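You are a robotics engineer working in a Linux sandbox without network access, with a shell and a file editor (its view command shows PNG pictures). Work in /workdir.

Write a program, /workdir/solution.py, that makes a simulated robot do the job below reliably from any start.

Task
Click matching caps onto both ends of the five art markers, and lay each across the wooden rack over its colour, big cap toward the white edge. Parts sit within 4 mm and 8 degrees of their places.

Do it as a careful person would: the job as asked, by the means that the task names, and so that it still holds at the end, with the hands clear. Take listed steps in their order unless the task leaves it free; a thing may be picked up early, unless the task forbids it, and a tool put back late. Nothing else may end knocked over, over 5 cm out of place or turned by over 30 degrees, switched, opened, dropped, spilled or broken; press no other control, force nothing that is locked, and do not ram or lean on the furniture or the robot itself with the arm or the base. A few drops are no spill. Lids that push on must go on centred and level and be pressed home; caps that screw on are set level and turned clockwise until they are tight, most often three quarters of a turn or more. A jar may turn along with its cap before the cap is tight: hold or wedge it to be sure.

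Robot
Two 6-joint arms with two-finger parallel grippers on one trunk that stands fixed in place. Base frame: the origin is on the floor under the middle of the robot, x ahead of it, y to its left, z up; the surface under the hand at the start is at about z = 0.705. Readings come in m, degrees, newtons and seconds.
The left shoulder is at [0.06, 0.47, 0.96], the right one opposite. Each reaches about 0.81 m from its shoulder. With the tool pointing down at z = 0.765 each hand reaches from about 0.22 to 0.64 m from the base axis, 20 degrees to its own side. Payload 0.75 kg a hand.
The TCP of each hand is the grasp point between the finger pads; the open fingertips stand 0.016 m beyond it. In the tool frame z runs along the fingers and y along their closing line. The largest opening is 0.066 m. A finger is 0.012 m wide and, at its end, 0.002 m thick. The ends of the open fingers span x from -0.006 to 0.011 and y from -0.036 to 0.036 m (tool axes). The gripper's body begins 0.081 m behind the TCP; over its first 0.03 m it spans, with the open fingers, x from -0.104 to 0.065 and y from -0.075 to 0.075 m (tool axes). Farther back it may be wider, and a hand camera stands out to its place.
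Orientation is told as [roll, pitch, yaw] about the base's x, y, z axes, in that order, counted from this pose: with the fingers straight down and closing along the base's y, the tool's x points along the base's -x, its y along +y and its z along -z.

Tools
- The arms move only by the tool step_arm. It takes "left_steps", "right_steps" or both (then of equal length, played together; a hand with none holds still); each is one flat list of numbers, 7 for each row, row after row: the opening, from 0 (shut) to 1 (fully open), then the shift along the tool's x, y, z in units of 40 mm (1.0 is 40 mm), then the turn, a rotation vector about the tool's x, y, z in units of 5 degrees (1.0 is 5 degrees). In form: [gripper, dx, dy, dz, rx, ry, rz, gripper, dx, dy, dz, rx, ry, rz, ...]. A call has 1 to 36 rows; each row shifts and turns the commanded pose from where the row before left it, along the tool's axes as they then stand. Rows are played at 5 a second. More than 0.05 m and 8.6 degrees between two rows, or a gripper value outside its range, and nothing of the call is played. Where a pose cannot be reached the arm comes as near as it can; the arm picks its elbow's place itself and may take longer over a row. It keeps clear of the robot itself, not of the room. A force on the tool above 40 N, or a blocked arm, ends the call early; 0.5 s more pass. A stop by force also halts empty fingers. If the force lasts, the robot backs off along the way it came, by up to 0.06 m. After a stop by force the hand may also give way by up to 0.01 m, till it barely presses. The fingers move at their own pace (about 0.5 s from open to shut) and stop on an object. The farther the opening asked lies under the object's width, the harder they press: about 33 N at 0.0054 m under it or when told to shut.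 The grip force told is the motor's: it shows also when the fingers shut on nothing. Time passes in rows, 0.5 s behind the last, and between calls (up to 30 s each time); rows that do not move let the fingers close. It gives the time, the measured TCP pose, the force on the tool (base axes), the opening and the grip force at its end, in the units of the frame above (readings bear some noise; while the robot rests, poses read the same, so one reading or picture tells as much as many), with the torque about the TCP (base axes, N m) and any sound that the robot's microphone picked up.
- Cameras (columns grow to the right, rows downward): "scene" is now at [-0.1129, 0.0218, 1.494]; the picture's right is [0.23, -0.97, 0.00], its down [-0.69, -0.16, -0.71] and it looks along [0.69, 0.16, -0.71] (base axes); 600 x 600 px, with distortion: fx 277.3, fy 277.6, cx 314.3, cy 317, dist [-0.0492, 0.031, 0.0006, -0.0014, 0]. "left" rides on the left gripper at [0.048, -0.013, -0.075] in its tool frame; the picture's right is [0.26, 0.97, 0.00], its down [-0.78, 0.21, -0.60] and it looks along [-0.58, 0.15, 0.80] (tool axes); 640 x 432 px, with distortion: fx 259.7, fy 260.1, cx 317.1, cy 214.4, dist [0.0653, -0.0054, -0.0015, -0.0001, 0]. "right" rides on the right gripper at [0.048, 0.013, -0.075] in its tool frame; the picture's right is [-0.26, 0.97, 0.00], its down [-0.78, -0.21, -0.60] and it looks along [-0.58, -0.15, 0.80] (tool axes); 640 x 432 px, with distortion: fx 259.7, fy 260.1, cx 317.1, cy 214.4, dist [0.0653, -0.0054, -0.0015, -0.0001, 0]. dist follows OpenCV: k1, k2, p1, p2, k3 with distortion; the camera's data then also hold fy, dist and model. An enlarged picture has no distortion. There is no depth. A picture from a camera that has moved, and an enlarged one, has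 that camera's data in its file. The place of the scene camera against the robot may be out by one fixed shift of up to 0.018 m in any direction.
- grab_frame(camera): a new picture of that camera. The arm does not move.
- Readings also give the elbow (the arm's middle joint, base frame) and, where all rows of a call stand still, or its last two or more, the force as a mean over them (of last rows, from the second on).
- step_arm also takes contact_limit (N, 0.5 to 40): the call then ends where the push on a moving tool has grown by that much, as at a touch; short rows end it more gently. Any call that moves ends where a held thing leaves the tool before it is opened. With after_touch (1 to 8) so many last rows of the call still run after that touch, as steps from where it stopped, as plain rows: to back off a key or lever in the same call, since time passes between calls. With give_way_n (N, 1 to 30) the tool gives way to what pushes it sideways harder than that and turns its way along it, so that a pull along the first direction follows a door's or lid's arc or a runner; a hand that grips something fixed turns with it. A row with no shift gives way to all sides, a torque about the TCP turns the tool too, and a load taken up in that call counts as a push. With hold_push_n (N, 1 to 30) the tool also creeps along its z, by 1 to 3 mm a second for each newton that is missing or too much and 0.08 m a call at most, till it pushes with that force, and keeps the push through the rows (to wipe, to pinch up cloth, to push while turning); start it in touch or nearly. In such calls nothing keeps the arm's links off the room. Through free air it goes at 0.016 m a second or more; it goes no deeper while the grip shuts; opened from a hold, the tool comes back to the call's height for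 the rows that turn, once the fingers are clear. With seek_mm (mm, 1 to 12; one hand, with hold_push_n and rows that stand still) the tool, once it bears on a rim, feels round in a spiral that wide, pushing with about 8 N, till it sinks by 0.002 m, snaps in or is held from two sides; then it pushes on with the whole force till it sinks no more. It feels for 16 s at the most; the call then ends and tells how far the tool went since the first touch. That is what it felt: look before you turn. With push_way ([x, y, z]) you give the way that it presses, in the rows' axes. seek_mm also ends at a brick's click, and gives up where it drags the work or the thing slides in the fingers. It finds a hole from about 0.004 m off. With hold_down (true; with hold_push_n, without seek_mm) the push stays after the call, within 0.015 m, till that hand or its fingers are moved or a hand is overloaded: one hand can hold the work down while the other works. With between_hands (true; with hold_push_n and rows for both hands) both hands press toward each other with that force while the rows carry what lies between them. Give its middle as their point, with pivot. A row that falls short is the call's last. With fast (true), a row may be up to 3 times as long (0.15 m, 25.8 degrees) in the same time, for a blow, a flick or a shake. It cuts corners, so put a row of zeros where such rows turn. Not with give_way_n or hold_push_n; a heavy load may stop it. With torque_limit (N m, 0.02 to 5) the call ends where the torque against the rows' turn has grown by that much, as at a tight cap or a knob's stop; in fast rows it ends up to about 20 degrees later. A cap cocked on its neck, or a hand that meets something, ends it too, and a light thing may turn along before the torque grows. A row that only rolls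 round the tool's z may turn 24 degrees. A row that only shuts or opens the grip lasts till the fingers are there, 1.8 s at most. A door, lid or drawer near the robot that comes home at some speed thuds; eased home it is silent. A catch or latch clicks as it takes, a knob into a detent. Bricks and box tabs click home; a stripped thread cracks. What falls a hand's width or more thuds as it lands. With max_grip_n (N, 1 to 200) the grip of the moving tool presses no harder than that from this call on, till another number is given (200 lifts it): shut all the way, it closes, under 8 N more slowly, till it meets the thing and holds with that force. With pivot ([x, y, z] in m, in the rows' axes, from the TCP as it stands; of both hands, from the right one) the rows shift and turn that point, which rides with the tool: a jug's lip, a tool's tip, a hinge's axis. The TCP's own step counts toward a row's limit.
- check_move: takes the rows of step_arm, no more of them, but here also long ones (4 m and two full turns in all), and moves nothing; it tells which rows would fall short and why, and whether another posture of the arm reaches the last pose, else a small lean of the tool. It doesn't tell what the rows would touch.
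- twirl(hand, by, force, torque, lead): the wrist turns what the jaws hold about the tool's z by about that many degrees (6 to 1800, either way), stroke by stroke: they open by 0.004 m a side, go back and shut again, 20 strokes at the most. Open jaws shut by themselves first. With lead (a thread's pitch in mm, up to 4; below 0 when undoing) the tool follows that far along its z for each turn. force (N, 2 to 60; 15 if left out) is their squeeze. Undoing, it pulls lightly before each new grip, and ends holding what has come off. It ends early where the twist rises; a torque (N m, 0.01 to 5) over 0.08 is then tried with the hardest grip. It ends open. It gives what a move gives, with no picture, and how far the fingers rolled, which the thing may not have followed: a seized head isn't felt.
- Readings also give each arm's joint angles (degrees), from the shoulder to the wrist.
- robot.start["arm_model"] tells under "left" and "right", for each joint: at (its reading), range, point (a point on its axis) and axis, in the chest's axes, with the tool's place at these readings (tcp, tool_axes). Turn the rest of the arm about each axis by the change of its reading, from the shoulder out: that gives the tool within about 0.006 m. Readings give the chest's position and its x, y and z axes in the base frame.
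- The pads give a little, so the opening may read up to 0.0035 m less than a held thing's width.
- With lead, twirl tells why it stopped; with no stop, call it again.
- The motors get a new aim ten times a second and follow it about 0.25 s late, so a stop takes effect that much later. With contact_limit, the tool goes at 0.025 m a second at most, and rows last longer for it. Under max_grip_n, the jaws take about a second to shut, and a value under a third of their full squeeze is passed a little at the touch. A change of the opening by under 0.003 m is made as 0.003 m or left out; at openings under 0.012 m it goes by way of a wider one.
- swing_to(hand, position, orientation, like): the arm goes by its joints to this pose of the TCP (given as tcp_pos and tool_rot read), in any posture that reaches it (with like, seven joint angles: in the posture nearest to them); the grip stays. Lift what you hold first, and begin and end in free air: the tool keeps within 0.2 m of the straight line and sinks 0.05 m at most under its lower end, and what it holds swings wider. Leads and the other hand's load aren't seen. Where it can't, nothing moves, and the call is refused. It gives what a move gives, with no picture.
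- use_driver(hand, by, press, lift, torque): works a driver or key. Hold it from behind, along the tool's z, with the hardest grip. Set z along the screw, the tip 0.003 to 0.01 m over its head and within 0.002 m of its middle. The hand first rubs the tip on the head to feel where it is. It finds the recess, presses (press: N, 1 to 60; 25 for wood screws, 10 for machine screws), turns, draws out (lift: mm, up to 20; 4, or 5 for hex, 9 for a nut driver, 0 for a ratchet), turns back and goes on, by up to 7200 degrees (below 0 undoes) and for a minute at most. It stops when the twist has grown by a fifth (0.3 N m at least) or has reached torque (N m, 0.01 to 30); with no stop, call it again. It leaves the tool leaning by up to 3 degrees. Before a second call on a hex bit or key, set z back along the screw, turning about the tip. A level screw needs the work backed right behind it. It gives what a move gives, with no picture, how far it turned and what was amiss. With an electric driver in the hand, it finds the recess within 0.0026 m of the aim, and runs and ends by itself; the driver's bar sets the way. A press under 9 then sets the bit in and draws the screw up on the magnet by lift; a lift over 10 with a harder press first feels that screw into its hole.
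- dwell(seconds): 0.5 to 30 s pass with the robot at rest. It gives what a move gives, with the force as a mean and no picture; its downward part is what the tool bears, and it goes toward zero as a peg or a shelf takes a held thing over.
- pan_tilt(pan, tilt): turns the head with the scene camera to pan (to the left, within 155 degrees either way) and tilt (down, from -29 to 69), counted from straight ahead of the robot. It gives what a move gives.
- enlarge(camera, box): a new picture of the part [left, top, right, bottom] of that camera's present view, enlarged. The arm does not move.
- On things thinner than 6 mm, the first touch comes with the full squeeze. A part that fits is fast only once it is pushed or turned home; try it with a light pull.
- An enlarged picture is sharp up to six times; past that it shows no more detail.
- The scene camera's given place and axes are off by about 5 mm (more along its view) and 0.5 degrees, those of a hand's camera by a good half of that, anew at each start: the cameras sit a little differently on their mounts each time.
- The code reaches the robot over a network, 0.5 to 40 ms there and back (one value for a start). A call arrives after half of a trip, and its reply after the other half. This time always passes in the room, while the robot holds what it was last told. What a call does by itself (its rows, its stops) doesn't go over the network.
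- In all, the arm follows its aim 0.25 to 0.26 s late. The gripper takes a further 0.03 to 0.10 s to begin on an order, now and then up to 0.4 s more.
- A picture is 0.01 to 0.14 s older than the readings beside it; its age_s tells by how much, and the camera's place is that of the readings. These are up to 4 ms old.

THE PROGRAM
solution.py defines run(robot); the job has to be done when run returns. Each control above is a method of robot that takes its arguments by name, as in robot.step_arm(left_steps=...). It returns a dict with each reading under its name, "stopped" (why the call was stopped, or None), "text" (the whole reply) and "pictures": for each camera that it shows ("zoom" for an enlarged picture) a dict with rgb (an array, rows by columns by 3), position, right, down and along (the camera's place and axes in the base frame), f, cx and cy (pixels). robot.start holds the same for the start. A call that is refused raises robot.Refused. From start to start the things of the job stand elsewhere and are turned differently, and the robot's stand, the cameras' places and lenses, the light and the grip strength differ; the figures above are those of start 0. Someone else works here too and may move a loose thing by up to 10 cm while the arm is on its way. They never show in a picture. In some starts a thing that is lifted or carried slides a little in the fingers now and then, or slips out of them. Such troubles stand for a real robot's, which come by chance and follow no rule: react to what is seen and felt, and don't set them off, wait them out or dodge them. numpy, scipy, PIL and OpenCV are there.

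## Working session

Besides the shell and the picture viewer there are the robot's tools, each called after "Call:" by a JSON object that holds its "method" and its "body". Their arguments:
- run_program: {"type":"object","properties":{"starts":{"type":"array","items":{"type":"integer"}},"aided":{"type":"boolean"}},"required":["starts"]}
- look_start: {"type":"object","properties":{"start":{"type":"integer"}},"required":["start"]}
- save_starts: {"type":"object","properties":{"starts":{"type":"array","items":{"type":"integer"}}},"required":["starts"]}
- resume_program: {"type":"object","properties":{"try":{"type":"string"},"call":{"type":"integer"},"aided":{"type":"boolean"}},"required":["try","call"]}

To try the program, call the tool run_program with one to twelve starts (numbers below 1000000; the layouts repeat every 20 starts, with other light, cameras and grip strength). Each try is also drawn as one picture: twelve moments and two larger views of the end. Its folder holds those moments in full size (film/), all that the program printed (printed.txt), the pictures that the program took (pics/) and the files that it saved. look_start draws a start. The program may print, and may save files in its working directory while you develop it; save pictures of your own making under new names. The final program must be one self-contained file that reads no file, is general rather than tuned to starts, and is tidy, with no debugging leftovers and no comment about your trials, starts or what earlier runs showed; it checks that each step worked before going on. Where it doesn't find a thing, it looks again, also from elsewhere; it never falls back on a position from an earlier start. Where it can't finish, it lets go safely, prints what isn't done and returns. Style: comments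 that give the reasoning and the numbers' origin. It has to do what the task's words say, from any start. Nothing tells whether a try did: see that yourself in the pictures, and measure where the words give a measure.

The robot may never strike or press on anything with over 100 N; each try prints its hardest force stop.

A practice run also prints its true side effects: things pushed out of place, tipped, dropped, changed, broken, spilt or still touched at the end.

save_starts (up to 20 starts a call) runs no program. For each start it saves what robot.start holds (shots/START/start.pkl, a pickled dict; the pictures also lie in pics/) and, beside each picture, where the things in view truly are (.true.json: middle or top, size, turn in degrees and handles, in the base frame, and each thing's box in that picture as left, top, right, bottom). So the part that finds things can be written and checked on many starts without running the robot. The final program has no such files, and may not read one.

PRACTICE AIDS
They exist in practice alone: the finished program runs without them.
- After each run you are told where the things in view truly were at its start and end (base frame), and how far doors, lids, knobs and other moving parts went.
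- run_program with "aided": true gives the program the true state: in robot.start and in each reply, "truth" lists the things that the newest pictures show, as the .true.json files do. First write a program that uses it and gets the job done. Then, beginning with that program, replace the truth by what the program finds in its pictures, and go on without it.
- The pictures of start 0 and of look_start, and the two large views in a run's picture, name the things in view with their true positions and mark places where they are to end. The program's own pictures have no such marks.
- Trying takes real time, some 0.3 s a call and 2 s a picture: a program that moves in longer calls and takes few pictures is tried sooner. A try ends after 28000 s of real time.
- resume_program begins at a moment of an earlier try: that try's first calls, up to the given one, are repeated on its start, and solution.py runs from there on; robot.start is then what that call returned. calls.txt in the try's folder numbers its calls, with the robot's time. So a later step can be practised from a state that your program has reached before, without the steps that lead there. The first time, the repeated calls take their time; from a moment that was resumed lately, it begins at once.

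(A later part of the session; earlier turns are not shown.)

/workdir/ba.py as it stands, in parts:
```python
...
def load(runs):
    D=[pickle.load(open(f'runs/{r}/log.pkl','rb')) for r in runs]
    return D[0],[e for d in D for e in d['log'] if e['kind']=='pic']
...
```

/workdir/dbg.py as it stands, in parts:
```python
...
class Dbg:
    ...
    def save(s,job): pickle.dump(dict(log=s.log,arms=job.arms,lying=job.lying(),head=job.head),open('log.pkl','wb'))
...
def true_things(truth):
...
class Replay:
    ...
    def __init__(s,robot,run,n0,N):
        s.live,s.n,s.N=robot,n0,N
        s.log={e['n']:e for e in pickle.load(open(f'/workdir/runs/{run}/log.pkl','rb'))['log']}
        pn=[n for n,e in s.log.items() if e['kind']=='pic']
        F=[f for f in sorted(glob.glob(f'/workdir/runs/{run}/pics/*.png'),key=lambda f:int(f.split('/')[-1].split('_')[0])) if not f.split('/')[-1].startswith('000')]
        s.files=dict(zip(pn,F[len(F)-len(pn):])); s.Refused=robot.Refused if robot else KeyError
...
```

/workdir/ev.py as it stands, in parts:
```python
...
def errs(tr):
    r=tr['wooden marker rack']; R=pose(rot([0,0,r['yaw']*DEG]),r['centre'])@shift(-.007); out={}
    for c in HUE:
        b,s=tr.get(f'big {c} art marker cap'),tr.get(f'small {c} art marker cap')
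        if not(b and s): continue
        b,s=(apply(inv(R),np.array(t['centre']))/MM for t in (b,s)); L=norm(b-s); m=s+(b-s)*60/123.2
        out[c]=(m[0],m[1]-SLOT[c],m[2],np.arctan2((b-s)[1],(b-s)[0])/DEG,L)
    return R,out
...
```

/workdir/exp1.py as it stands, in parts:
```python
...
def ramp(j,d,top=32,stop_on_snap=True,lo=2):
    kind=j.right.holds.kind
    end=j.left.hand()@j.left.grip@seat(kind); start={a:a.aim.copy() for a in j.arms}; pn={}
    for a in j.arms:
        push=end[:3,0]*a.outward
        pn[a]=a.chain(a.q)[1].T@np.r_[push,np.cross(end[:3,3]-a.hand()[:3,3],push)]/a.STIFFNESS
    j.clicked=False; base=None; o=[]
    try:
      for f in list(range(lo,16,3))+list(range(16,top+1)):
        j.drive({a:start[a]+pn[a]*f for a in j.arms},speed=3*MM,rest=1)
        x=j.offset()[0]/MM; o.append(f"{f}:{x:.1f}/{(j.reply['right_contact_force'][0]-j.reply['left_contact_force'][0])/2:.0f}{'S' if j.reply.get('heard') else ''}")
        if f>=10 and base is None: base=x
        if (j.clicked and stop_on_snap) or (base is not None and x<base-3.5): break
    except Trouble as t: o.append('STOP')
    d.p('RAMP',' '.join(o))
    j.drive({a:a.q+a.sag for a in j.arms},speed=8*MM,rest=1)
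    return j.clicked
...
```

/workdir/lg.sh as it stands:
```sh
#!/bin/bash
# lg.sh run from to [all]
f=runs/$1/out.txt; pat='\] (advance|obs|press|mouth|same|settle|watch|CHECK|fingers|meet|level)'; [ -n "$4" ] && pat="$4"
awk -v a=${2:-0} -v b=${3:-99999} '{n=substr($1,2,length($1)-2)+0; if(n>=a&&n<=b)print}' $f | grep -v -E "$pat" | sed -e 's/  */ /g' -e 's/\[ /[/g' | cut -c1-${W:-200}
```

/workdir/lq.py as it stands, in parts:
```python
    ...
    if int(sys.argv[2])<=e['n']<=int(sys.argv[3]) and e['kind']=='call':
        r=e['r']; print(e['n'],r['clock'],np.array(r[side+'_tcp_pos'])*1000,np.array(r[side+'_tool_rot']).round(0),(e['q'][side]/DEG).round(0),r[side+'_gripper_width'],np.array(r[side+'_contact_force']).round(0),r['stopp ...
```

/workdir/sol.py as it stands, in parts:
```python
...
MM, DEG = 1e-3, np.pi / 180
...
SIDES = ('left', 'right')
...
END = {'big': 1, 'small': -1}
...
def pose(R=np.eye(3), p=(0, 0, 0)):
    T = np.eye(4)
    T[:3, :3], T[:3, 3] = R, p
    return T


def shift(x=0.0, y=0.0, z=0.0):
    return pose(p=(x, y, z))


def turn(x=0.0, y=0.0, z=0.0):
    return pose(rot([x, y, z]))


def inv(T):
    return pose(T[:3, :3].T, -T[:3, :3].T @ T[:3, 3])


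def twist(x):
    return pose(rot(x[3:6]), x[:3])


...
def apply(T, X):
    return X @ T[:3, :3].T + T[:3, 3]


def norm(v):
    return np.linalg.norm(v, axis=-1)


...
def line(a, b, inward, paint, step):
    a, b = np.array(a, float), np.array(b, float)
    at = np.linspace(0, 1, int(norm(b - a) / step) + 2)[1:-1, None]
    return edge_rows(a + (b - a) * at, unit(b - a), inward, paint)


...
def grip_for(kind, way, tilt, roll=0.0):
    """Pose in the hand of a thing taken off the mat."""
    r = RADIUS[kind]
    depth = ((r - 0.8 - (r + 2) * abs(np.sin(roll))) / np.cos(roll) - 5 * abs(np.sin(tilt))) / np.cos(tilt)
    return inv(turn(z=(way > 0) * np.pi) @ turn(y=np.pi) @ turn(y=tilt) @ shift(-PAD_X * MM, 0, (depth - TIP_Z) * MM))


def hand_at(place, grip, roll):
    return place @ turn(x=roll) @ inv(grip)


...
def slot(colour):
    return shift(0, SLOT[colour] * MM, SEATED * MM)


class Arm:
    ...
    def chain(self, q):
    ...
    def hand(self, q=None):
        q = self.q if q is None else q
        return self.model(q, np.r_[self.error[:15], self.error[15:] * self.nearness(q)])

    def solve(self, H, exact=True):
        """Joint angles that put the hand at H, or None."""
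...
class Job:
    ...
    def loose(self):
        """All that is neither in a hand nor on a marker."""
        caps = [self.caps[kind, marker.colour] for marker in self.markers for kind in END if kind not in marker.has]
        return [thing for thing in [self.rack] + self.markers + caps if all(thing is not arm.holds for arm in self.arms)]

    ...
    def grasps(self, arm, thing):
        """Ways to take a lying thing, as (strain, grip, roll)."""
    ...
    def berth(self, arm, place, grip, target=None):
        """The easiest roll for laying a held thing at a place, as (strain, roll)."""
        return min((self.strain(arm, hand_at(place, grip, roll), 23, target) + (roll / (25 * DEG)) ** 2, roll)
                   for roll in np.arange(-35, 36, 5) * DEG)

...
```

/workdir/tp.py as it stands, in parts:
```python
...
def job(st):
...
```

```bash
cd /workdir; cat > pt.py <<'E'
# hand (as modelled at the last picture before) in the rack's frame, call by call
import sys
from dbg import *
run,n0,n1,side=sys.argv[1],int(sys.argv[2]),int(sys.argv[3]),sys.argv[4]
L=pickle.load(open(f'runs/{run}/log.pkl','rb')); log=L['log']; arm=L['arms'][SIDES.index(side)]
import ev
e0=[e for e in log if e['kind']=='pic' and e['n']<=n0][-1]; q0=[e for e in log if e['kind']=='call' and e['n']<e0['n']][-1]['q'][side]
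R,_=ev.errs({t['name']:t for t in e0['truth']}); g=e0['grip'][side]
D=inv(arm.hand(q0))@e0['hand'][side]
for e in log:
    if n0<=e['n']<=n1 and e['kind']=='call':
        M=inv(R)@arm.hand(e['q'][side])@D@g; r=e['r']
        print(e['n'],r['clock'],'marker in rack',M[:3,3]/MM,'pitch',round(M[2,0]/DEG,1),'q',(e['q'][side]/DEG).round(1),'aim-q',((e['aim'][side]-e['q'][side])/DEG).round(1)[:3],r[side+'_gripper_width'],np.array(r[side+'_contact_force']).round(0))
    elif n0<=e['n']<=n1+8 and e['truth'] and e['cam']=='scene' and e['n']>n1:
        print({c:np.round(v,1).tolist() for c,v in ev.errs({t['name']:t for t in e['truth']})[1].items() if abs(v[0])<30}) if any(t['name']=='wooden marker rack' for t in e['truth']) else 0
E
./lg.sh 018_start12 267 296 'xxx' | grep -v same;  python pt.py 018_start12 270 290 left; ./lg.sh 018_start1 280 298 xxx;  python pt.py 018_start1 284 300 left
```

```text
[267] shelve left 1.3353049135011923 20.0
[271] obs left [-0.38 -0.18 0.28 -0.01 0.08 -0.03] <yellow marker> [-0.39 0.04 1.08 -0.66 -0.08] l69/146 hits 264 728
[271] sight rack 0.63 [0. -0.04 0.15 0.61 0.42 0.22]
[274] settle left 2 [1.61 1.11 -0.41] [0.06 0.52 0.25]
[276] settle left 2 [0.33 -0.51 -0.58] [0.75 0.23 -0.12]
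[284] locate rack [0.73] True [485.92 87.75 722.52] moved [-0.96 -6.81 -0.26 -0.08 0.38 1.2 ]
[284] locate yellow marker [0.48 0.37 0.42] False [513.66 68.6 734.68] moved [0.83 1.34 -0. 0. -0.02 0.09]
[284] locate green marker [0.68 0.43 0.65] True [259.42 251.75 721.49] moved [-0.01 -0.01 -0. 0. -0. 0.02]
[284] locate blue marker [0.64 0.42 0.61] True [466.04 256.66 721.49] moved [0.01 -0. -0. 0. -0.02 0.05]
[284] locate purple marker [0.62 0.41 0.59] True [365.21 246.63 721.5 ] moved [0.01 -0.03 -0. 0. -0. 0. ]
[284] locate big green cap [0.28 0.61 0.4 ] False [461.31 -126.38 721.93] moved None
[284] locate small green cap [0.71 0.54 0.68 0.44] True [356.77 -240.18 720.7 ] moved [-0. -0.03 -0. 0. 0. -0.45]
[284] locate big blue cap [0.67 0.64 0.41 0.43] True [312.25 -142.01 721.93] moved [0.07 0.06 0. 0. -0. 0.07]
[284] locate small blue cap [0.73 0.7 0.51] True [403.02 -224.94 720.69] moved [-0.11 -0.03 -0. -0. 0. 0.04]
[284] locate big purple cap [0.71 0.43 0.68 0.41] True [404.24 -136.91 721.93] moved [-0. 0.06 0. 0. -0.01 0.04]
[284] CHECKPOINT
[284] misfit [0.61 inf inf inf inf]
[286] obs left [1.28 0.09 -0.99 0.14 0.09 0.08] hits 260 688
[286] locate yellow marker [0.1 0.08 0.08 0.05 0.05 0.11 0.11 0. 0. ] False [193.45 453.88 721.5 ] moved [-146.3 -476.98 -26.68 0.69 2.02 -145.74]
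[288] obs left [0.05 0.47 0.07 -0.43 0.32 0.01] hits 283 601
[288] locate yellow marker [0.03 0. 0. 0.01 0.01 0.02 0.02 0.02 0.02] False [512.99 70.03 734.73] moved [0. 0. 0. 0. 0. 0.]
[290] obs left [-1.8 0.7 0.78 0.18 0.27 -0.05] hits 438 832
[290] locate yellow marker [0.27 0.21 0.23 0.17 0.14 0.06 0.04 0.09 0.09] False [513.85 68.84 734.69] moved [0.52 1.37 0. 0. -0. 0.56]
[292] obs left [-0.05 -1.14 -1.42 0.41 0.35 0.06] hits 474 959
[292] locate yellow marker [0.6 0.38 0.38 0.13 0.14] True [514.13 68.52 734.67] moved [0.64 1.78 -0.01 0. -0.02 0.89]
[293] plan yellow marker left 2.7 tilt 5 way 1 roll 15
270 411.3 marker in rack [-4.46 15.   41.26] pitch 0.7 q [42.6 55.2 57.8 -4.6 47.5 98.7] aim-q [ 0.4 -0.5  0.5] 0.0136 [ 2. -2.  4.]
272 412.4 marker in rack [-4.51 15.49 21.47] pitch 0.3 q [42.8 57.  58.3 -5.3 44.6 99.3] aim-q [ 0.3 -0.8  1.3] 0.0136 [ 2. -2.  5.]
273 413.3 marker in rack [-4.71 14.25 13.39] pitch 0.5 q [42.8 57.  60.3 -5.3 41.7 99.5] aim-q [ 0.2 -1.2  0.4] 0.0136 [10. -9.  1.]
274 414.4 marker in rack [-5.69 14.37 15.33] pitch 0.2 q [42.7 57.  59.8 -5.5 42.5 99.3] aim-q [ 0.2 -1.2 -0. ] 0.0136 [ 0. -0.  2.]
275 415.5 marker in rack [-6.72 15.09 12.41] pitch 0.0 q [ 42.8  57.5  59.4  -6.2  42.5 100.5] aim-q [ 0.2 -0.2 -0.4] 0.0136 [-13.  12.   6.]
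276 416.4 marker in rack [-7.02 16.02 11.01] pitch 0.1 q [ 42.7  57.4  60.1  -6.1  41.2 100.2] aim-q [ 0.3 -0.9  0.4] 0.0136 [ 12. -11.   3.]
277 417.7 marker in rack [-6.67 13.93  8.76] pitch 0.1 q [42.7 57.4 60.4 -5.9 41.2 99.7] aim-q [ 0.3 -0.9  0.2] 0.0237 [ 4. -5.  0.]
278 419.2 marker in rack [-7.31  2.42 13.13] pitch -0.0 q [42.7 55.3 63.5 -5.6 41.7 99.3] aim-q [ 0.4 -3.1  0.6] 0.0238 [ 18. -16.  -8.]
279 420.1 marker in rack [-8.05 -8.19 58.79] pitch -0.2 q [42.8 48.3 67.8 -5.6 44.8 99.2] aim-q [ 0.4 -3.2  0.6] 0.0237 [ 15. -14.  -6.]
280 427.9 marker in rack [-226.75 -390.97  211.63] pitch -2.6 q [  2.4 -15.8 129.7  -3.7  62.2   5.6] aim-q [-5.5 -4.   0.9] 0.0237 [11. -1. -3.]
281 428.8 marker in rack [-240.13 -411.43  220.14] pitch -2.1 q [ -3.  -17.9 129.8  -3.1  64.6  -3.1] aim-q [-0.1 -1.9  0.7] 0.0237 [12. -0. -0.]
285 434.9 marker in rack [   7.53 -345.95  104.59] pitch -0.4 q [ 54.9   2.7 134.4  -3.8  41.8  54.7] aim-q [ 0.8  0.4 -0.4] 0.0659 [-4.  8.  4.]
287 438.5 marker in rack [-128.8  -218.54  101.74] pitch -0.3 q [ 28.8  19.6 109.1  -3.2  49.6  28.9] aim-q [ 0.1 -0.2 -0.2] 0.0659 [-11.   6.   1.]
289 442.1 marker in rack [  21.   -118.4   101.19] pitch -0.5 q [47.2 37.  78.3 -3.3 63.1 46.9] aim-q [ 0.4 -0.2 -0.4] 0.0659 [-11.  11.   1.]
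[280] shelve left 1.727361416086427 -20.0
[284] obs left [-0.83 -1.08 0.15 -0.4 -0.2 0.02] <blue marker> [0.21 -0.17 -0.29 -0.15 -0.04] l112/160 hits 324 581
[284] sight rack 0.59 [0.01 0.38 -0.7 2.44 0.06 0.48]
[288] settle left 3 [0.96 1.15 1.57] [-0.22 0.13 0.11]
[296] settle left 7 [-0.72 -0.85 -1.22] [0.11 -0.15 -0.07]
285 433.7 marker in rack [ 13.87 -48.48  22.2 ] pitch -0.4 q [44.6 61.8 49.7 -3.3 40.2 58.6] aim-q [ 0.2 -0.  -1.8] 0.0136 [-19.  18.   5.]
286 434.7 marker in rack [ 14.44 -49.25  14.05] pitch -0.4 q [44.6 62.9 49.2 -3.2 39.5 58.3] aim-q [ 0.1 -0.3 -1.6] 0.0136 [-18.  18.   5.]
287 436.0 marker in rack [ 15.74 -50.49  20.18] pitch -0.3 q [44.6 62.7 48.2 -3.3 40.6 58.2] aim-q [ 0.1 -0.8 -1.2] 0.0136 [-17.  17.   3.]
288 437.2 marker in rack [ 14.27 -49.23  14.66] pitch -0.4 q [44.6 62.9 49.  -3.2 39.8 58.2] aim-q [ 0.1 -1.1 -0.6] 0.0136 [ 5. -5.  1.]
289 438.1 marker in rack [ 15.02 -50.52  14.04] pitch 0.1 q [44.6 62.8 49.4 -3.4 38.8 58.4] aim-q [-0.  -0.9 -0.3] 0.0136 [ 11. -11.   4.]
290 439.0 marker in rack [ 15.13 -50.73  13.9 ] pitch 0.1 q [44.6 62.8 49.6 -3.2 38.5 58.2] aim-q [ 0.  -0.9 -0.1] 0.0136 [ 11. -12.   4.]
291 440.0 marker in rack [ 15.44 -50.92  13.91] pitch 0.2 q [44.6 62.8 49.6 -3.3 38.3 58.3] aim-q [ 0.  -0.9  0. ] 0.0136 [ 12. -12.   3.]
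292 440.9 marker in rack [ 15.77 -50.48  13.29] pitch 0.3 q [44.5 62.7 50.1 -3.3 37.7 58.4] aim-q [ 0.1 -0.8 -0.3] 0.0136 [ 7. -7.  4.]
293 441.9 marker in rack [ 15.87 -50.55  13.29] pitch 0.4 q [44.5 62.6 50.3 -3.4 37.5 58.4] aim-q [ 0.1 -0.8 -0.2] 0.0136 [ 15. -14.   4.]
294 442.8 marker in rack [ 14.72 -49.9   13.6 ] pitch -0.1 q [44.6 62.7 49.7 -3.2 38.6 58.1] aim-q [ 0.2  0.4 -1.8] 0.0136 [-14.  14.   6.]
295 443.7 marker in rack [ 15.01 -50.24  13.21] pitch 0.3 q [44.6 62.4 50.6 -3.5 37.4 58.7] aim-q [ 0.  -0.3 -0.9] 0.0136 [ 11. -12.   6.]
296 444.7 marker in rack [ 14.96 -50.21  13.35] pitch -0.1 q [44.6 63.  49.  -3.4 39.2 58.5] aim-q [ 0.1  0.6 -1.5] 0.0136 [-19.  20.  10.]
297 446.0 marker in rack [ 14.39 -49.19   9.11] pitch -0.4 q [44.7 63.7 48.4 -3.6 39.8 58.7] aim-q [ 0.  -0.  -0.9] 0.0237 [-18.  17.   8.]
298 447.8 marker in rack [  3.23 -38.92  10.34] pitch -1.3 q [44.9 60.6 54.1 -3.8 38.7 59.3] aim-q [ 0.1 -2.6 -0.9] 0.0237 [ 21. -19.  -8.]
299 449.1 marker in rack [ -8.65 -24.72  54.73] pitch -1.9 q [45.  51.9 62.3 -3.6 39.9 59.3] aim-q [ 0.4 -2.2 -1.7] 0.0237 [ 15. -14.  -7.]
300 456.9 marker in rack [-158.52  439.73  206.47] pitch -15.7 q [  1.1 -20.1 133.6   2.2  60.5   2.4] aim-q [-14.   -4.6   0. ] 0.0237 [12.  0. -1.]Traceback (most recent call last):
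  File "/workdir/pt.py", line 14, in <module>
    elif n0<=e['n']<=n1+8 and e['truth'] and e['cam']=='scene' and e['n']>n1:
                              ~^^^^^^^^^
KeyError: 'truth'
Traceback (most recent call last):
  File "/workdir/pt.py", line 14, in <module>
    elif n0<=e['n']<=n1+8 and e['truth'] and e['cam']=='scene' and e['n']>n1:
                              ~^^^^^^^^^
KeyError: 'truth'
```

```bash
cd /workdir; cat > fr.py <<'E'
import sys,glob
from dbg import *
D=[]
for k,f in enumerate(sorted(glob.glob('runs/018_*/log.pkl'))):
    L=pickle.load(open(f,'rb')); prev=None
    for e in L['log']:
        if e['kind']!='call': continue
        if e['r']['stopped']: break
        if prev:
            for i,s in enumerate(SIDES):
                dq=e['q'][s]-prev['q'][s]
                if abs(dq).max()>0.02*DEG: D.append(np.r_[k,i,e['n'],e['r']['clock']-prev['r']['clock'],e['q'][s]/DEG,dq/DEG,(e['aim'][s]-e['q'][s])/DEG,e['r'][s+'_tcp_pos'][2],e['r'][s+'_gripper_width']])
        prev=e
np.save('fr.npy',np.array(D))
E
python fr.py; cat > fr2.py <<'E'
import numpy as np,cv2
D=np.load('fr.npy'); q=np.radians(D[:,4:10]); dq=D[:,10:16]; off=D[:,16:22]
up=q[:,1]+np.radians(11.3); fore=q[:,1]+q[:,2]
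lever={1:0.306*np.sin(up)+0.3*np.sin(fore),2:0.3*np.sin(fore)}
W,H=380,300; out=np.full((H*3,W*4,3),255,np.uint8)
for r,(k,j) in enumerate([(0,1),(3,1),(0,2)]):
  for c,(kk,i) in enumerate([(k,0),(k,1),(k+5,0),(k+5,1)]):
    m=(D[:,0]==kk)&(D[:,1]==i)&(abs(dq[:,j])>0.3)
    for y in (-4,-3,-2,-1,0,1): cv2.line(out,(c*W,r*H+int(80-y*50)),(c*W+W-10,r*H+int(80-y*50)),(200,200,200) if y else (0,0,0),1)
    for x,y,d in zip(lever[j][m],off[m,j],dq[m,j]):
        if -4.3<y<1.5: cv2.circle(out,(c*W+int(x*550*(2 if j==2 else 1)),r*H+int(80-y*50)),2,((0,0,255) if d>3 else (0,160,255)) if d>0 else ((255,0,0) if d<-3 else (255,200,0)),-1)
cv2.imwrite('m.png',out)
E
python fr2.py; python -c "
from tp import *
j=job(0); a=j.left; print(a.upper,a.fore,a.wrist)"
```

```text
0.3058012916911894 0.300096167919552 [-0.  -0.  -0.2]
```

View /workdir/m.png

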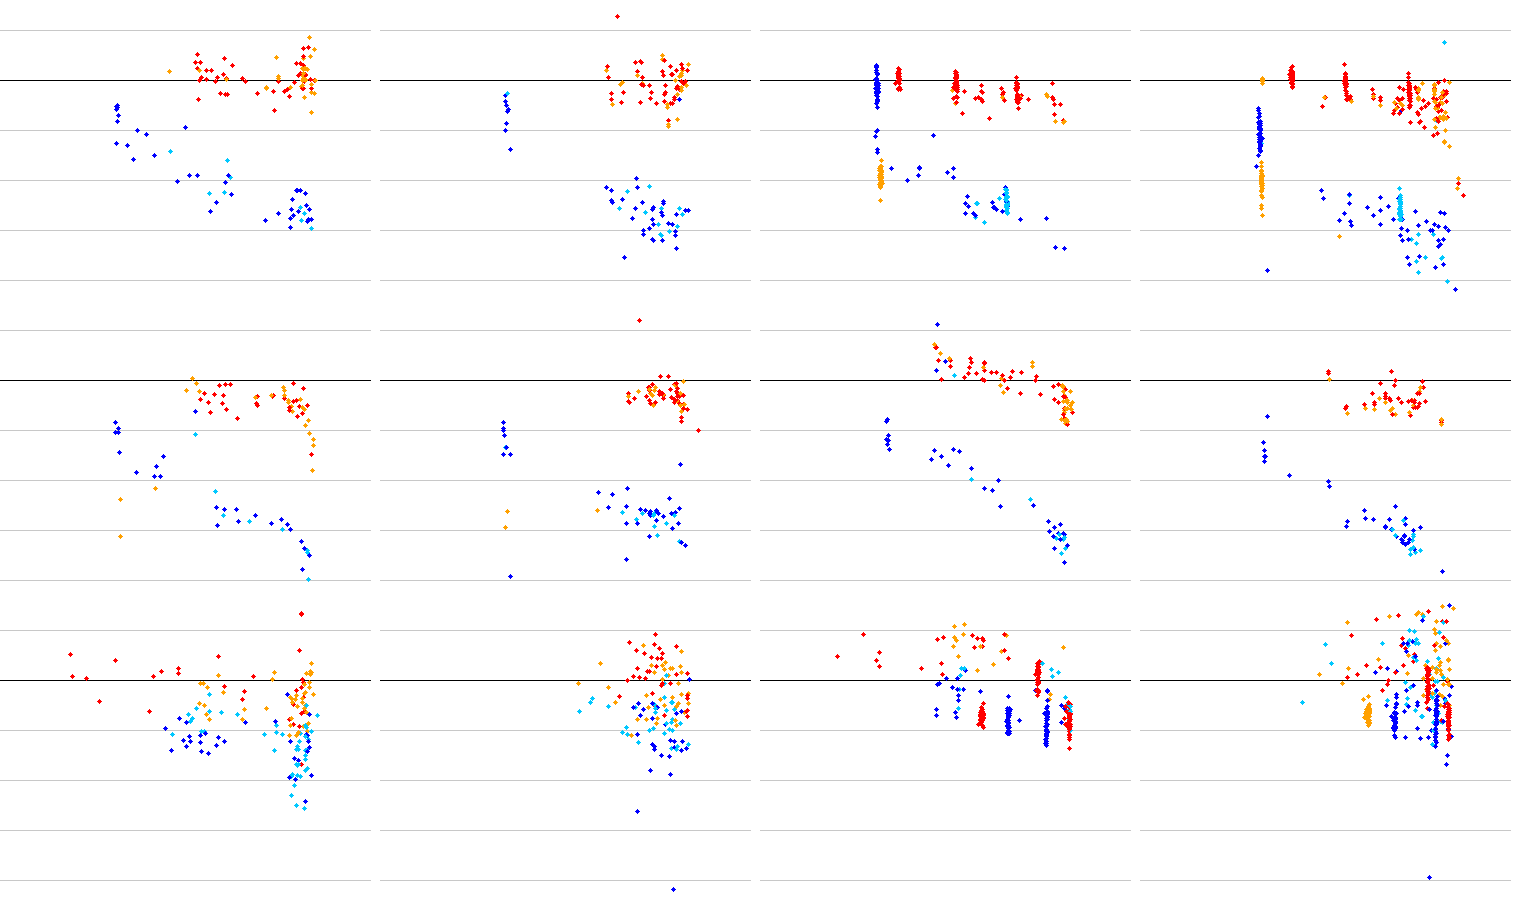

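```bash
cd /workdir; cat > fr.py <<'E'
import sys,glob
from dbg import *
D=[]
for k,f in enumerate(sorted(glob.glob('runs/018_*/log.pkl'))):
    L=pickle.load(open(f,'rb')); prev=None
    for e in L['log']:
        if e['kind']!='call': continue
        if e['r']['stopped'] or e['n']>500: break
        if prev:
            for i,s in enumerate(SIDES):
                dq=e['q'][s]-prev['q'][s]; r=e['r']
                tau=L['arms'][i].chain(e['q'][s])[1].T@np.r_[r[s+'_contact_force'],r[s+'_ft_torque']]
                if abs(e['aim'][s]-prev['aim'][s]).max()>0.02*DEG: D.append(np.r_[k,i,e['n'],r['clock']-prev['r']['clock'],e['q'][s]/DEG,dq/DEG,(e['aim'][s]-e['q'][s])/DEG,tau,(e['aim'][s]-prev['aim'][s])/DEG])
        prev=e
np.save('fr.npy',np.array(D))
E
python fr.py; cat > fr2.py <<'E'
import numpy as np,cv2
D=np.load('fr.npy'); q=np.radians(D[:,4:10]); dq=D[:,10:16]; off=D[:,16:22]; tau=D[:,22:28]
up=q[:,1]+np.radians(11.3); fore=q[:,1]+q[:,2]
lever={1:0.306*np.sin(up)+0.3*np.sin(fore),2:0.3*np.sin(fore)}
W,H=380,300; out=np.full((H*3,W*4,3),255,np.uint8)
def col(d): return ((0,0,255) if d>3 else (0,160,255)) if d>0.2 else ((255,0,0) if d<-3 else (255,200,0) if d<-.2 else (0,160,0))
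for c,(kk,i) in enumerate([(0,0),(0,1),(6,0),(8,1)]):
    m=(D[:,0]==kk)&(D[:,1]==i)
    for r in range(3):
        cv2.line(out,(c*W,r*H+150),(c*W+W-10,r*H+150),(0,0,0),1)
    for k in np.where(m)[0]:
        cv2.circle(out,(c*W+int(lever[1][k]*550),int(150-np.clip(tau[k,1],-9,9)*15)),2,col(dq[k,1]),-1)
        cv2.circle(out,(c*W+int(280+off[k,1]*70),H+int(150-np.clip(tau[k,1],-9,9)*15)),2,col(dq[k,1]),-1)
        cv2.circle(out,(c*W+int(220+off[k,2]*70),2*H+int(150-np.clip(tau[k,2],-4.5,4.5)*30)),2,col(dq[k,2]),-1)
cv2.imwrite('m.png',out)
E
python fr2.py
```

```text
(no output)
```

View /workdir/m.png

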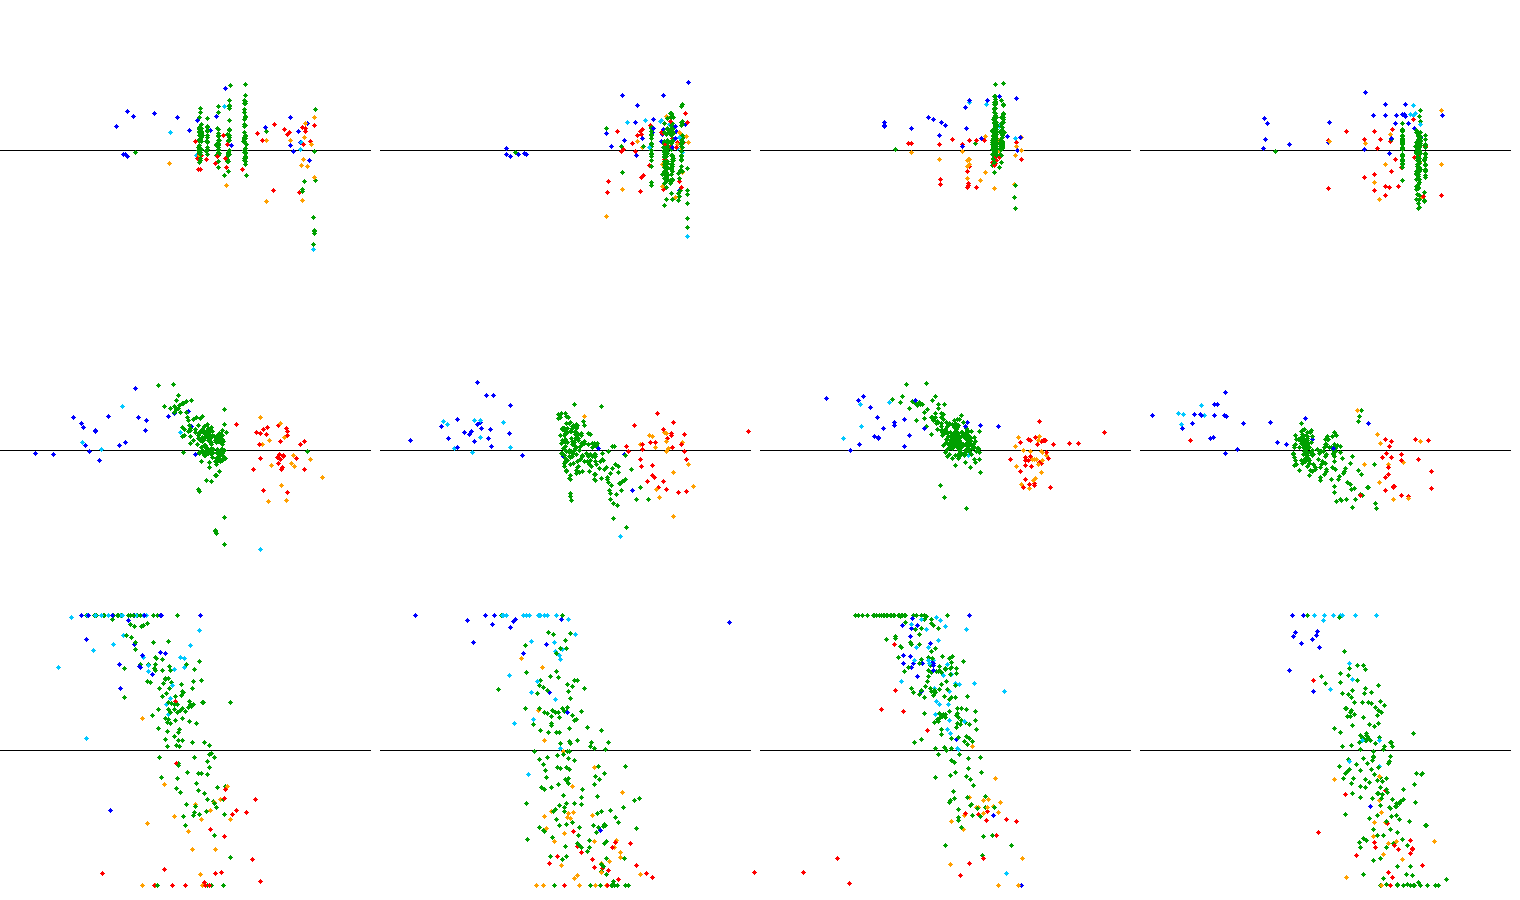

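```bash
cd /workdir; ./lg.sh 018_start13 405 440 | head -20; ./lg.sh 018_start15 290 320 | head; cat > tp.py <<'E'
import sys,json,time
from dbg import *
import sol
class Rb: pass
def job(st):
    r=Rb(); r.start=pickle.load(open(f'shots/{st}/start.pkl','rb')); j=Job(r)
    th=json.load(open(f'shots/{st}/pics/000_scene.true.json'))['things']
    T={str(t):t for t in true_things(th)}; yaw0={str(t):t.pose[:3,:3] for t in true_things(json.load(open('shots/0/pics/000_scene.true.json'))['things'])}
    for t in j.loose():
        if str(t) in T:
            t.pose,t.seen=T[str(t)].pose,True
            if t.kind!='rack': t.pose[:3,:3]=yaw0[str(t)]
    return j
if __name__=='__main__':
  for st in map(int,sys.argv[1:]):
    j=job(st); L,R=j.arms; o=[]; t0=time.time()
    caps=[round(j.grasps(R,c)[0][0],1) for c in j.caps.values() if c.seen]
    todo=[m for m in j.markers if m.seen]
    up=lambda m:norm((j.rack.pose@slot(m.colour))[:3,3]-L.points[1])
    for m in sorted(todo,key=up,reverse=True):
        place=j.rack.pose@slot(m.colour); m.has={'big','small'}
        s=''
        for A in (L,R):
            b=min(((j.berth(A,place,grip_for('marker',w,t*DEG),m)[0]+(t/25)**2,t,j.berth(A,place,grip_for('marker',w,t*DEG),m)[1]) for w in (1,-1) for t in range(-30,31,10)))
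            s+=f' {A.side[0]}{b[0]:.1f}({b[1]},{b[2]/DEG:.0f})' if b[0]<99 else ' -'
        o.append(s)
        m.pose=place
        for k in END: j.caps[k,m.colour].seen=False
    print(st,j.rack.pose[:2,3].round(2),round(np.arctan2(*j.rack.pose[1::-1,0])/DEG),'cap',max(caps),'|','|'.join(o[::2]),flush=True)
E
(python tp.py 0 1 2 3 4 5 6 7 8 9 > a.txt &  python tp.py 10 11 12 13 14 15 16 17 18 19 > b.txt; wait); cat a.txt b.txt
```

```text
[414] misfit [0.56 0.52 inf inf inf]
[414] plan big green cap left inf tilt -35 way 1 roll -25
[414] PRINT the big green cap is out of reach: looking again
[419] misfit [0.52 0.56 inf inf inf]
[419] plan big green cap left inf tilt -35 way 1 roll -25
[419] PRINT the big green cap is out of reach: looking again
[424] misfit [0.52 0.55 inf inf inf]
[424] plan big green cap left inf tilt -35 way 1 roll -25
[424] PRINT the big green cap is out of reach: looking again
[429] misfit [0.54 0.55 inf inf inf]
[429] plan big green cap left inf tilt -35 way 1 roll -25
[429] PRINT the big green cap is out of reach: looking again
[434] misfit [0.52 0.55 inf inf inf]
[434] plan big green cap left inf tilt -35 way 1 roll -25
[434] PRINT the big green cap is out of reach: looking again
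[439] misfit [0.5 0.55 inf inf inf]
[439] plan big green cap left inf tilt -35 way 1 roll -25
[439] PRINT the big green cap is out of reach: looking again
[303] misfit [inf inf inf 0.25 0.38]
[303] plan big green cap left inf tilt -35 way 1 roll -25
[303] PRINT the big green cap is out of reach: looking again
[308] misfit [inf inf inf 0.3 0.43]
[308] plan big green cap left inf tilt -35 way 1 roll -25
[308] PRINT the big green cap is out of reach: looking again
[313] misfit [inf inf inf 0.29 0.44]
[313] plan big green cap left inf tilt -35 way 1 roll -25
[313] PRINT the big green cap is out of reach: looking again
[318] misfit [inf inf inf 0.32 0.45]
0 [0.45 0.09] 7 cap 1.0 |  l0.3(10,-5) r1.3(20,10)| l0.0(0,0) r7.8(-30,20)| l0.0(0,0) -
1 [0.54 0.03] 7 cap 1.1 |  l7.5(-30,-30) r2.0(30,10)| l1.7(20,-15) r14.3(-30,25)| l0.3(10,-10) -
2 [0.54 0.16] -4 cap 2.4 |  l0.4(10,-10) -| l0.2(-10,0) -| l0.0(0,0) -
3 [0.32 0.16] 23 cap 3.2 |  l0.0(0,0) r1.2(20,10)| l0.0(0,0) r5.6(30,15)| l0.0(0,0) -
4 [0.49 0.02] 84 cap 1.9 |  l4.1(20,-20) r4.7(30,-20)| l0.9(20,-10) r1.7(20,-15)| l0.2(0,-10) r0.7(20,-5)
5 [0.56 0.08] -74 cap 2.4 |  l3.2(30,15) -| l1.1(20,10) -| l0.3(10,10) r6.8(20,30)
6 [0.5  0.03] 96 cap 0.2 |  l2.8(30,-15) -| l0.8(20,-10) r3.3(30,-15)| l0.2(10,-5) r0.9(20,-10)
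7 [0.35 0.09] -162 cap 1.5 |  l0.0(0,0) r0.2(10,-5)| l0.0(0,0) r1.0(20,-10)| l0.0(0,0) r4.8(-30,-15)
8 [0.52 0.01] -41 cap 0.2 |  l1.7(30,0) r0.5(0,10)| l1.6(-30,0) r6.6(0,25)| l1.5(-30,0) -
9 [0.53 0.06] 78 cap 0.0 |  l4.9(20,-25) -| l0.8(10,-15) -| l0.0(0,-5) r3.0(30,-15)
10 [0.4  0.01] 0 cap 0.7 |  l0.9(10,-15) r0.0(0,0)| l0.1(0,-5) r0.3(10,5)| l0.0(0,0) r2.1(-20,15)
11 [ 0.5  -0.04] 136 cap 0.0 |  l6.2(30,25) r0.0(0,0)| l3.0(-30,5) r0.7(0,-15)| l2.7(-30,0) r10.1(0,-30)
12 [0.5  0.07] -125 cap 0.0 |  l4.1(0,25) -| l0.4(0,10) -| l0.0(0,0) -
13 [0.53 0.06] -152 cap inf |  l6.5(10,30) -| l1.0(10,15) -| l0.0(0,5) -
14 [0.51 0.04] -14 cap 0.2 |  l1.7(20,-15) r1.0(10,15)| l0.7(20,-5) r10.2(20,25)| l0.2(10,-5) -
15 [0.45 0.08] -1 cap inf |  l0.3(10,-10) r0.9(10,15)| l0.0(0,-5) r5.5(20,20)| l0.0(0,0) -
16 [ 0.33 -0.05] 146 cap 0.0 |  l0.8(20,5) r0.0(0,0)| l0.2(10,5) r0.0(0,0)| l0.1(0,5) r0.0(0,-5)
17 [ 0.56 -0.09] -21 cap 0.3 |  - r0.2(0,10)| - r1.3(10,15)| - r15.8(-20,30)
18 [0.46 0.13] 86 cap 2.1 |  l0.2(0,-10) -| l0.0(0,0) -| l0.0(0,0) r6.0(30,-25)
19 [0.46 0.02] 90 cap 0.0 |  l1.5(20,-15) r3.5(30,-15)| l0.3(10,-10) r1.1(20,-10)| l0.0(0,-5) r0.3(10,-5)
```

```bash
cd /workdir; cat > t1.py <<'E'
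from dbg import *
for run,n in (('018_start13',414),('018_start15',303)):
    j=pickle.load(open(f'runs/{run}/ck{n}.pkl','rb')); R=j.right
    print([(str(c),(c.pose[:2,3]/MM).round().tolist(),round(np.arctan2(*c.pose[1::-1,0])/DEG),c.mouth_seen) for c in j.caps.values() if c.colour=='green'],R.error[12:15]/MM, R.error[:6]/DEG,R.points[1],R.error[6:9]/MM)
    c=j.caps['big','green']
    for flip in (0,np.pi):
      for tilt in (-50,-35,-20,0,20,35,50):
        o=[]
        for roll in (-35,-25,-15,15,25,35):
            H=hand_at(c.pose@turn(z=flip),grip_for('big',1,tilt*DEG,roll*DEG),roll*DEG); T=shift(*-R.error[12:15])@H@inv(twist(R.error[6:12])); q=R.solve(H,exact=False)
            o.append(f'{norm(apply(T,R.wrist)-R.points[1])/MM:.0f}'+('' if q is None else f'/{q[2]/DEG:.0f}'))
        print(flip>0,tilt,o)
      break
E
python t1.py; python - <<'E'
import json,numpy as np
for st in range(20):
    th=json.load(open(f'/workdir/shots/{st}/pics/000_scene.true.json'))['things']
    c=sorted([(round(np.hypot(t['centre'][0]-.06,t['centre'][1]+.47),3),t['centre'][:2]) for t in th if 'cap' in t['name']])[::-1]
    m=sorted([(round(np.hypot(t['centre'][0]-.06,t['centre'][1]-.47),3),t['centre'][:2]) for t in th if t['name'].endswith('marker')])[::-1]
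    print(st,len(c),c[:2],len(m),m[:1])
E
```

```text
[('big green cap', [639.0, -107.0], 98, True), ('small green cap', [531.0, -220.0], -93, True)] [ 12.78 -17.75   0.97] [-0.14  0.1  -0.32 -0.09  0.73  1.93] [ 0.06 -0.47  0.96] [1.86 0.23 1.59]
False -50 ['713', '727', '744', '802', '824', '845']
False -35 ['665', '684', '706', '782', '809', '835']
False -20 ['620', '643', '670', '760', '791', '821']
False 0 ['573/49', '600', '630', '729', '763', '794']
False 20 ['548/62', '574/49', '604', '701', '733', '764']
False 35 ['547/63', '571/51', '597', '682', '711', '739']
False 50 ['563', '581', '602', '669', '691', '713']
[('big green cap', [644.0, -99.0], 99, True), ('small green cap', [538.0, -213.0], -93, True)] [ 22.06 -11.6    0.62] [ 0.9   0.19 -0.16 -2.78  0.61 -4.74] [ 0.06 -0.47  0.96] [1.76 0.11 0.93]
False -50 ['711', '725', '741', '800', '822', '843']
False -35 ['662', '682', '704', '780', '807', '833']
False -20 ['618', '642', '669', '759', '789', '819']
False 0 ['572/50', '599', '629', '728', '761', '793']
False 20 ['547/63', '573/49', '603', '700', '732', '763']
False 35 ['547/63', '570/51', '597', '682', '711', '738']
False 50 ['563/55', '581', '602', '669', '691', '713']
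0 10 [(np.float64(0.6), [0.523, -0.088]), (np.float64(0.55), [0.465, -0.098])] 5 [(np.float64(0.506), [0.529, 0.28])]
1 10 [(np.float64(0.601), [0.576, -0.161]), (np.float64(0.549), [0.571, -0.268])] 5 [(np.float64(0.587), [0.585, 0.207])]
2 10 [(np.float64(0.633), [0.523, -0.038]), (np.float64(0.585), [0.465, -0.048])] 5 [(np.float64(0.489), [0.529, 0.33])]
3 10 [(np.float64(0.645), [0.52, -0.018]), (np.float64(0.598), [0.462, -0.027])] 5 [(np.float64(0.486), [0.531, 0.35])]
4 10 [(np.float64(0.619), [0.569, -0.117]), (np.float64(0.567), [0.511, -0.126])] 5 [(np.float64(0.561), [0.577, 0.251])]
5 10 [(np.float64(0.633), [0.522, -0.038]), (np.float64(0.585), [0.465, -0.048])] 5 [(np.float64(0.489), [0.529, 0.33])]
6 10 [(np.float64(0.563), [0.473, -0.088]), (np.float64(0.514), [0.415, -0.098])] 5 [(np.float64(0.46), [0.479, 0.28])]
7 10 [(np.float64(0.615), [0.522, -0.064]), (np.float64(0.565), [0.464, -0.075])] 5 [(np.float64(0.493), [0.524, 0.304])]
8 10 [(np.float64(0.569), [0.522, -0.138]), (np.float64(0.517), [0.465, -0.148])] 5 [(np.float64(0.527), [0.529, 0.23])]
9 10 [(np.float64(0.529), [0.472, -0.138]), (np.float64(0.479), [0.415, -0.148])] 5 [(np.float64(0.483), [0.479, 0.23])]
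10 10 [(np.float64(0.585), [0.572, -0.188]), (np.float64(0.537), [0.568, -0.295])] 5 [(np.float64(0.595), [0.579, 0.18])]
11 10 [(np.float64(0.499), [0.472, -0.188]), (np.float64(0.447), [0.415, -0.198])] 5 [(np.float64(0.51), [0.479, 0.18])]
12 10 [(np.float64(0.53), [0.473, -0.138]), (np.float64(0.479), [0.415, -0.148])] 5 [(np.float64(0.483), [0.479, 0.23])]
13 10 [(np.float64(0.68), [0.622, -0.088]), (np.float64(0.627), [0.565, -0.098])] 5 [(np.float64(0.6), [0.629, 0.28])]
14 10 [(np.float64(0.566), [0.527, -0.15]), (np.float64(0.514), [0.47, -0.16])] 5 [(np.float64(0.536), [0.533, 0.218])]
15 10 [(np.float64(0.68), [0.622, -0.088]), (np.float64(0.627), [0.565, -0.098])] 5 [(np.float64(0.6), [0.629, 0.28])]
16 10 [(np.float64(0.474), [0.473, -0.238]), (np.float64(0.427), [0.468, -0.345])] 5 [(np.float64(0.54), [0.479, 0.13])]
17 10 [(np.float64(0.568), [0.576, -0.232]), (np.float64(0.529), [0.573, -0.34])] 5 [(np.float64(0.618), [0.58, 0.136])]
18 10 [(np.float64(0.627), [0.522, -0.046]), (np.float64(0.578), [0.464, -0.056])] 5 [(np.float64(0.495), [0.532, 0.322])]
19 10 [(np.float64(0.512), [0.473, -0.167]), (np.float64(0.46), [0.415, -0.177])] 5 [(np.float64(0.502), [0.483, 0.2])]
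```

```bash
cd /workdir; cat > t1.py <<'E'
from dbg import *
for run,n in (('018_start13',414),('018_start15',303)):
    j=pickle.load(open(f'runs/{run}/ck{n}.pkl','rb')); R=j.right; R.range[1,1]=2
    c=j.caps['big','green']
    for tilt in (0,10,20,30,40):
        o=[]
        for roll in (-40,-35,-30,-25,-20,-15):
            H=hand_at(c.pose,grip_for('big',1,tilt*DEG,roll*DEG),roll*DEG); q=R.solve(H,exact=False)
            o.append('-' if q is None else f'{q[1]/DEG:.1f}/{q[2]/DEG:.0f}')
        print(tilt,o)
E
python t1.py
```

```text
0 ['64.4/56', '66.2/49', '69.3/41', '75.1/28', '-', '-']
10 ['61.1/63', '62.5/58', '64.7/51', '68.2/42', '74.3/28', '-']
20 ['60.2/67', '61.3/62', '63.2/56', '65.9/49', '70.1/39', '-']
30 ['61.2/68', '62.3/63', '63.9/58', '66.3/51', '69.8/43', '75.4/30']
40 ['64.2/65', '65.2/61', '66.7/56', '68.9/50', '72.1/42', '77.0/31']
0 ['63.8/56', '65.7/50', '68.7/42', '74.1/29', '-', '-']
10 ['60.7/64', '62.1/58', '64.3/52', '67.7/43', '73.6/29', '-']
20 ['59.8/67', '61.0/63', '62.8/57', '65.6/49', '69.8/39', '77.9/22']
30 ['60.9/68', '62.0/63', '63.6/58', '66.1/51', '69.5/43', '75.1/30']
40 ['63.9/65', '65.0/61', '66.5/56', '68.7/50', '71.9/42', '76.9/31']
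```

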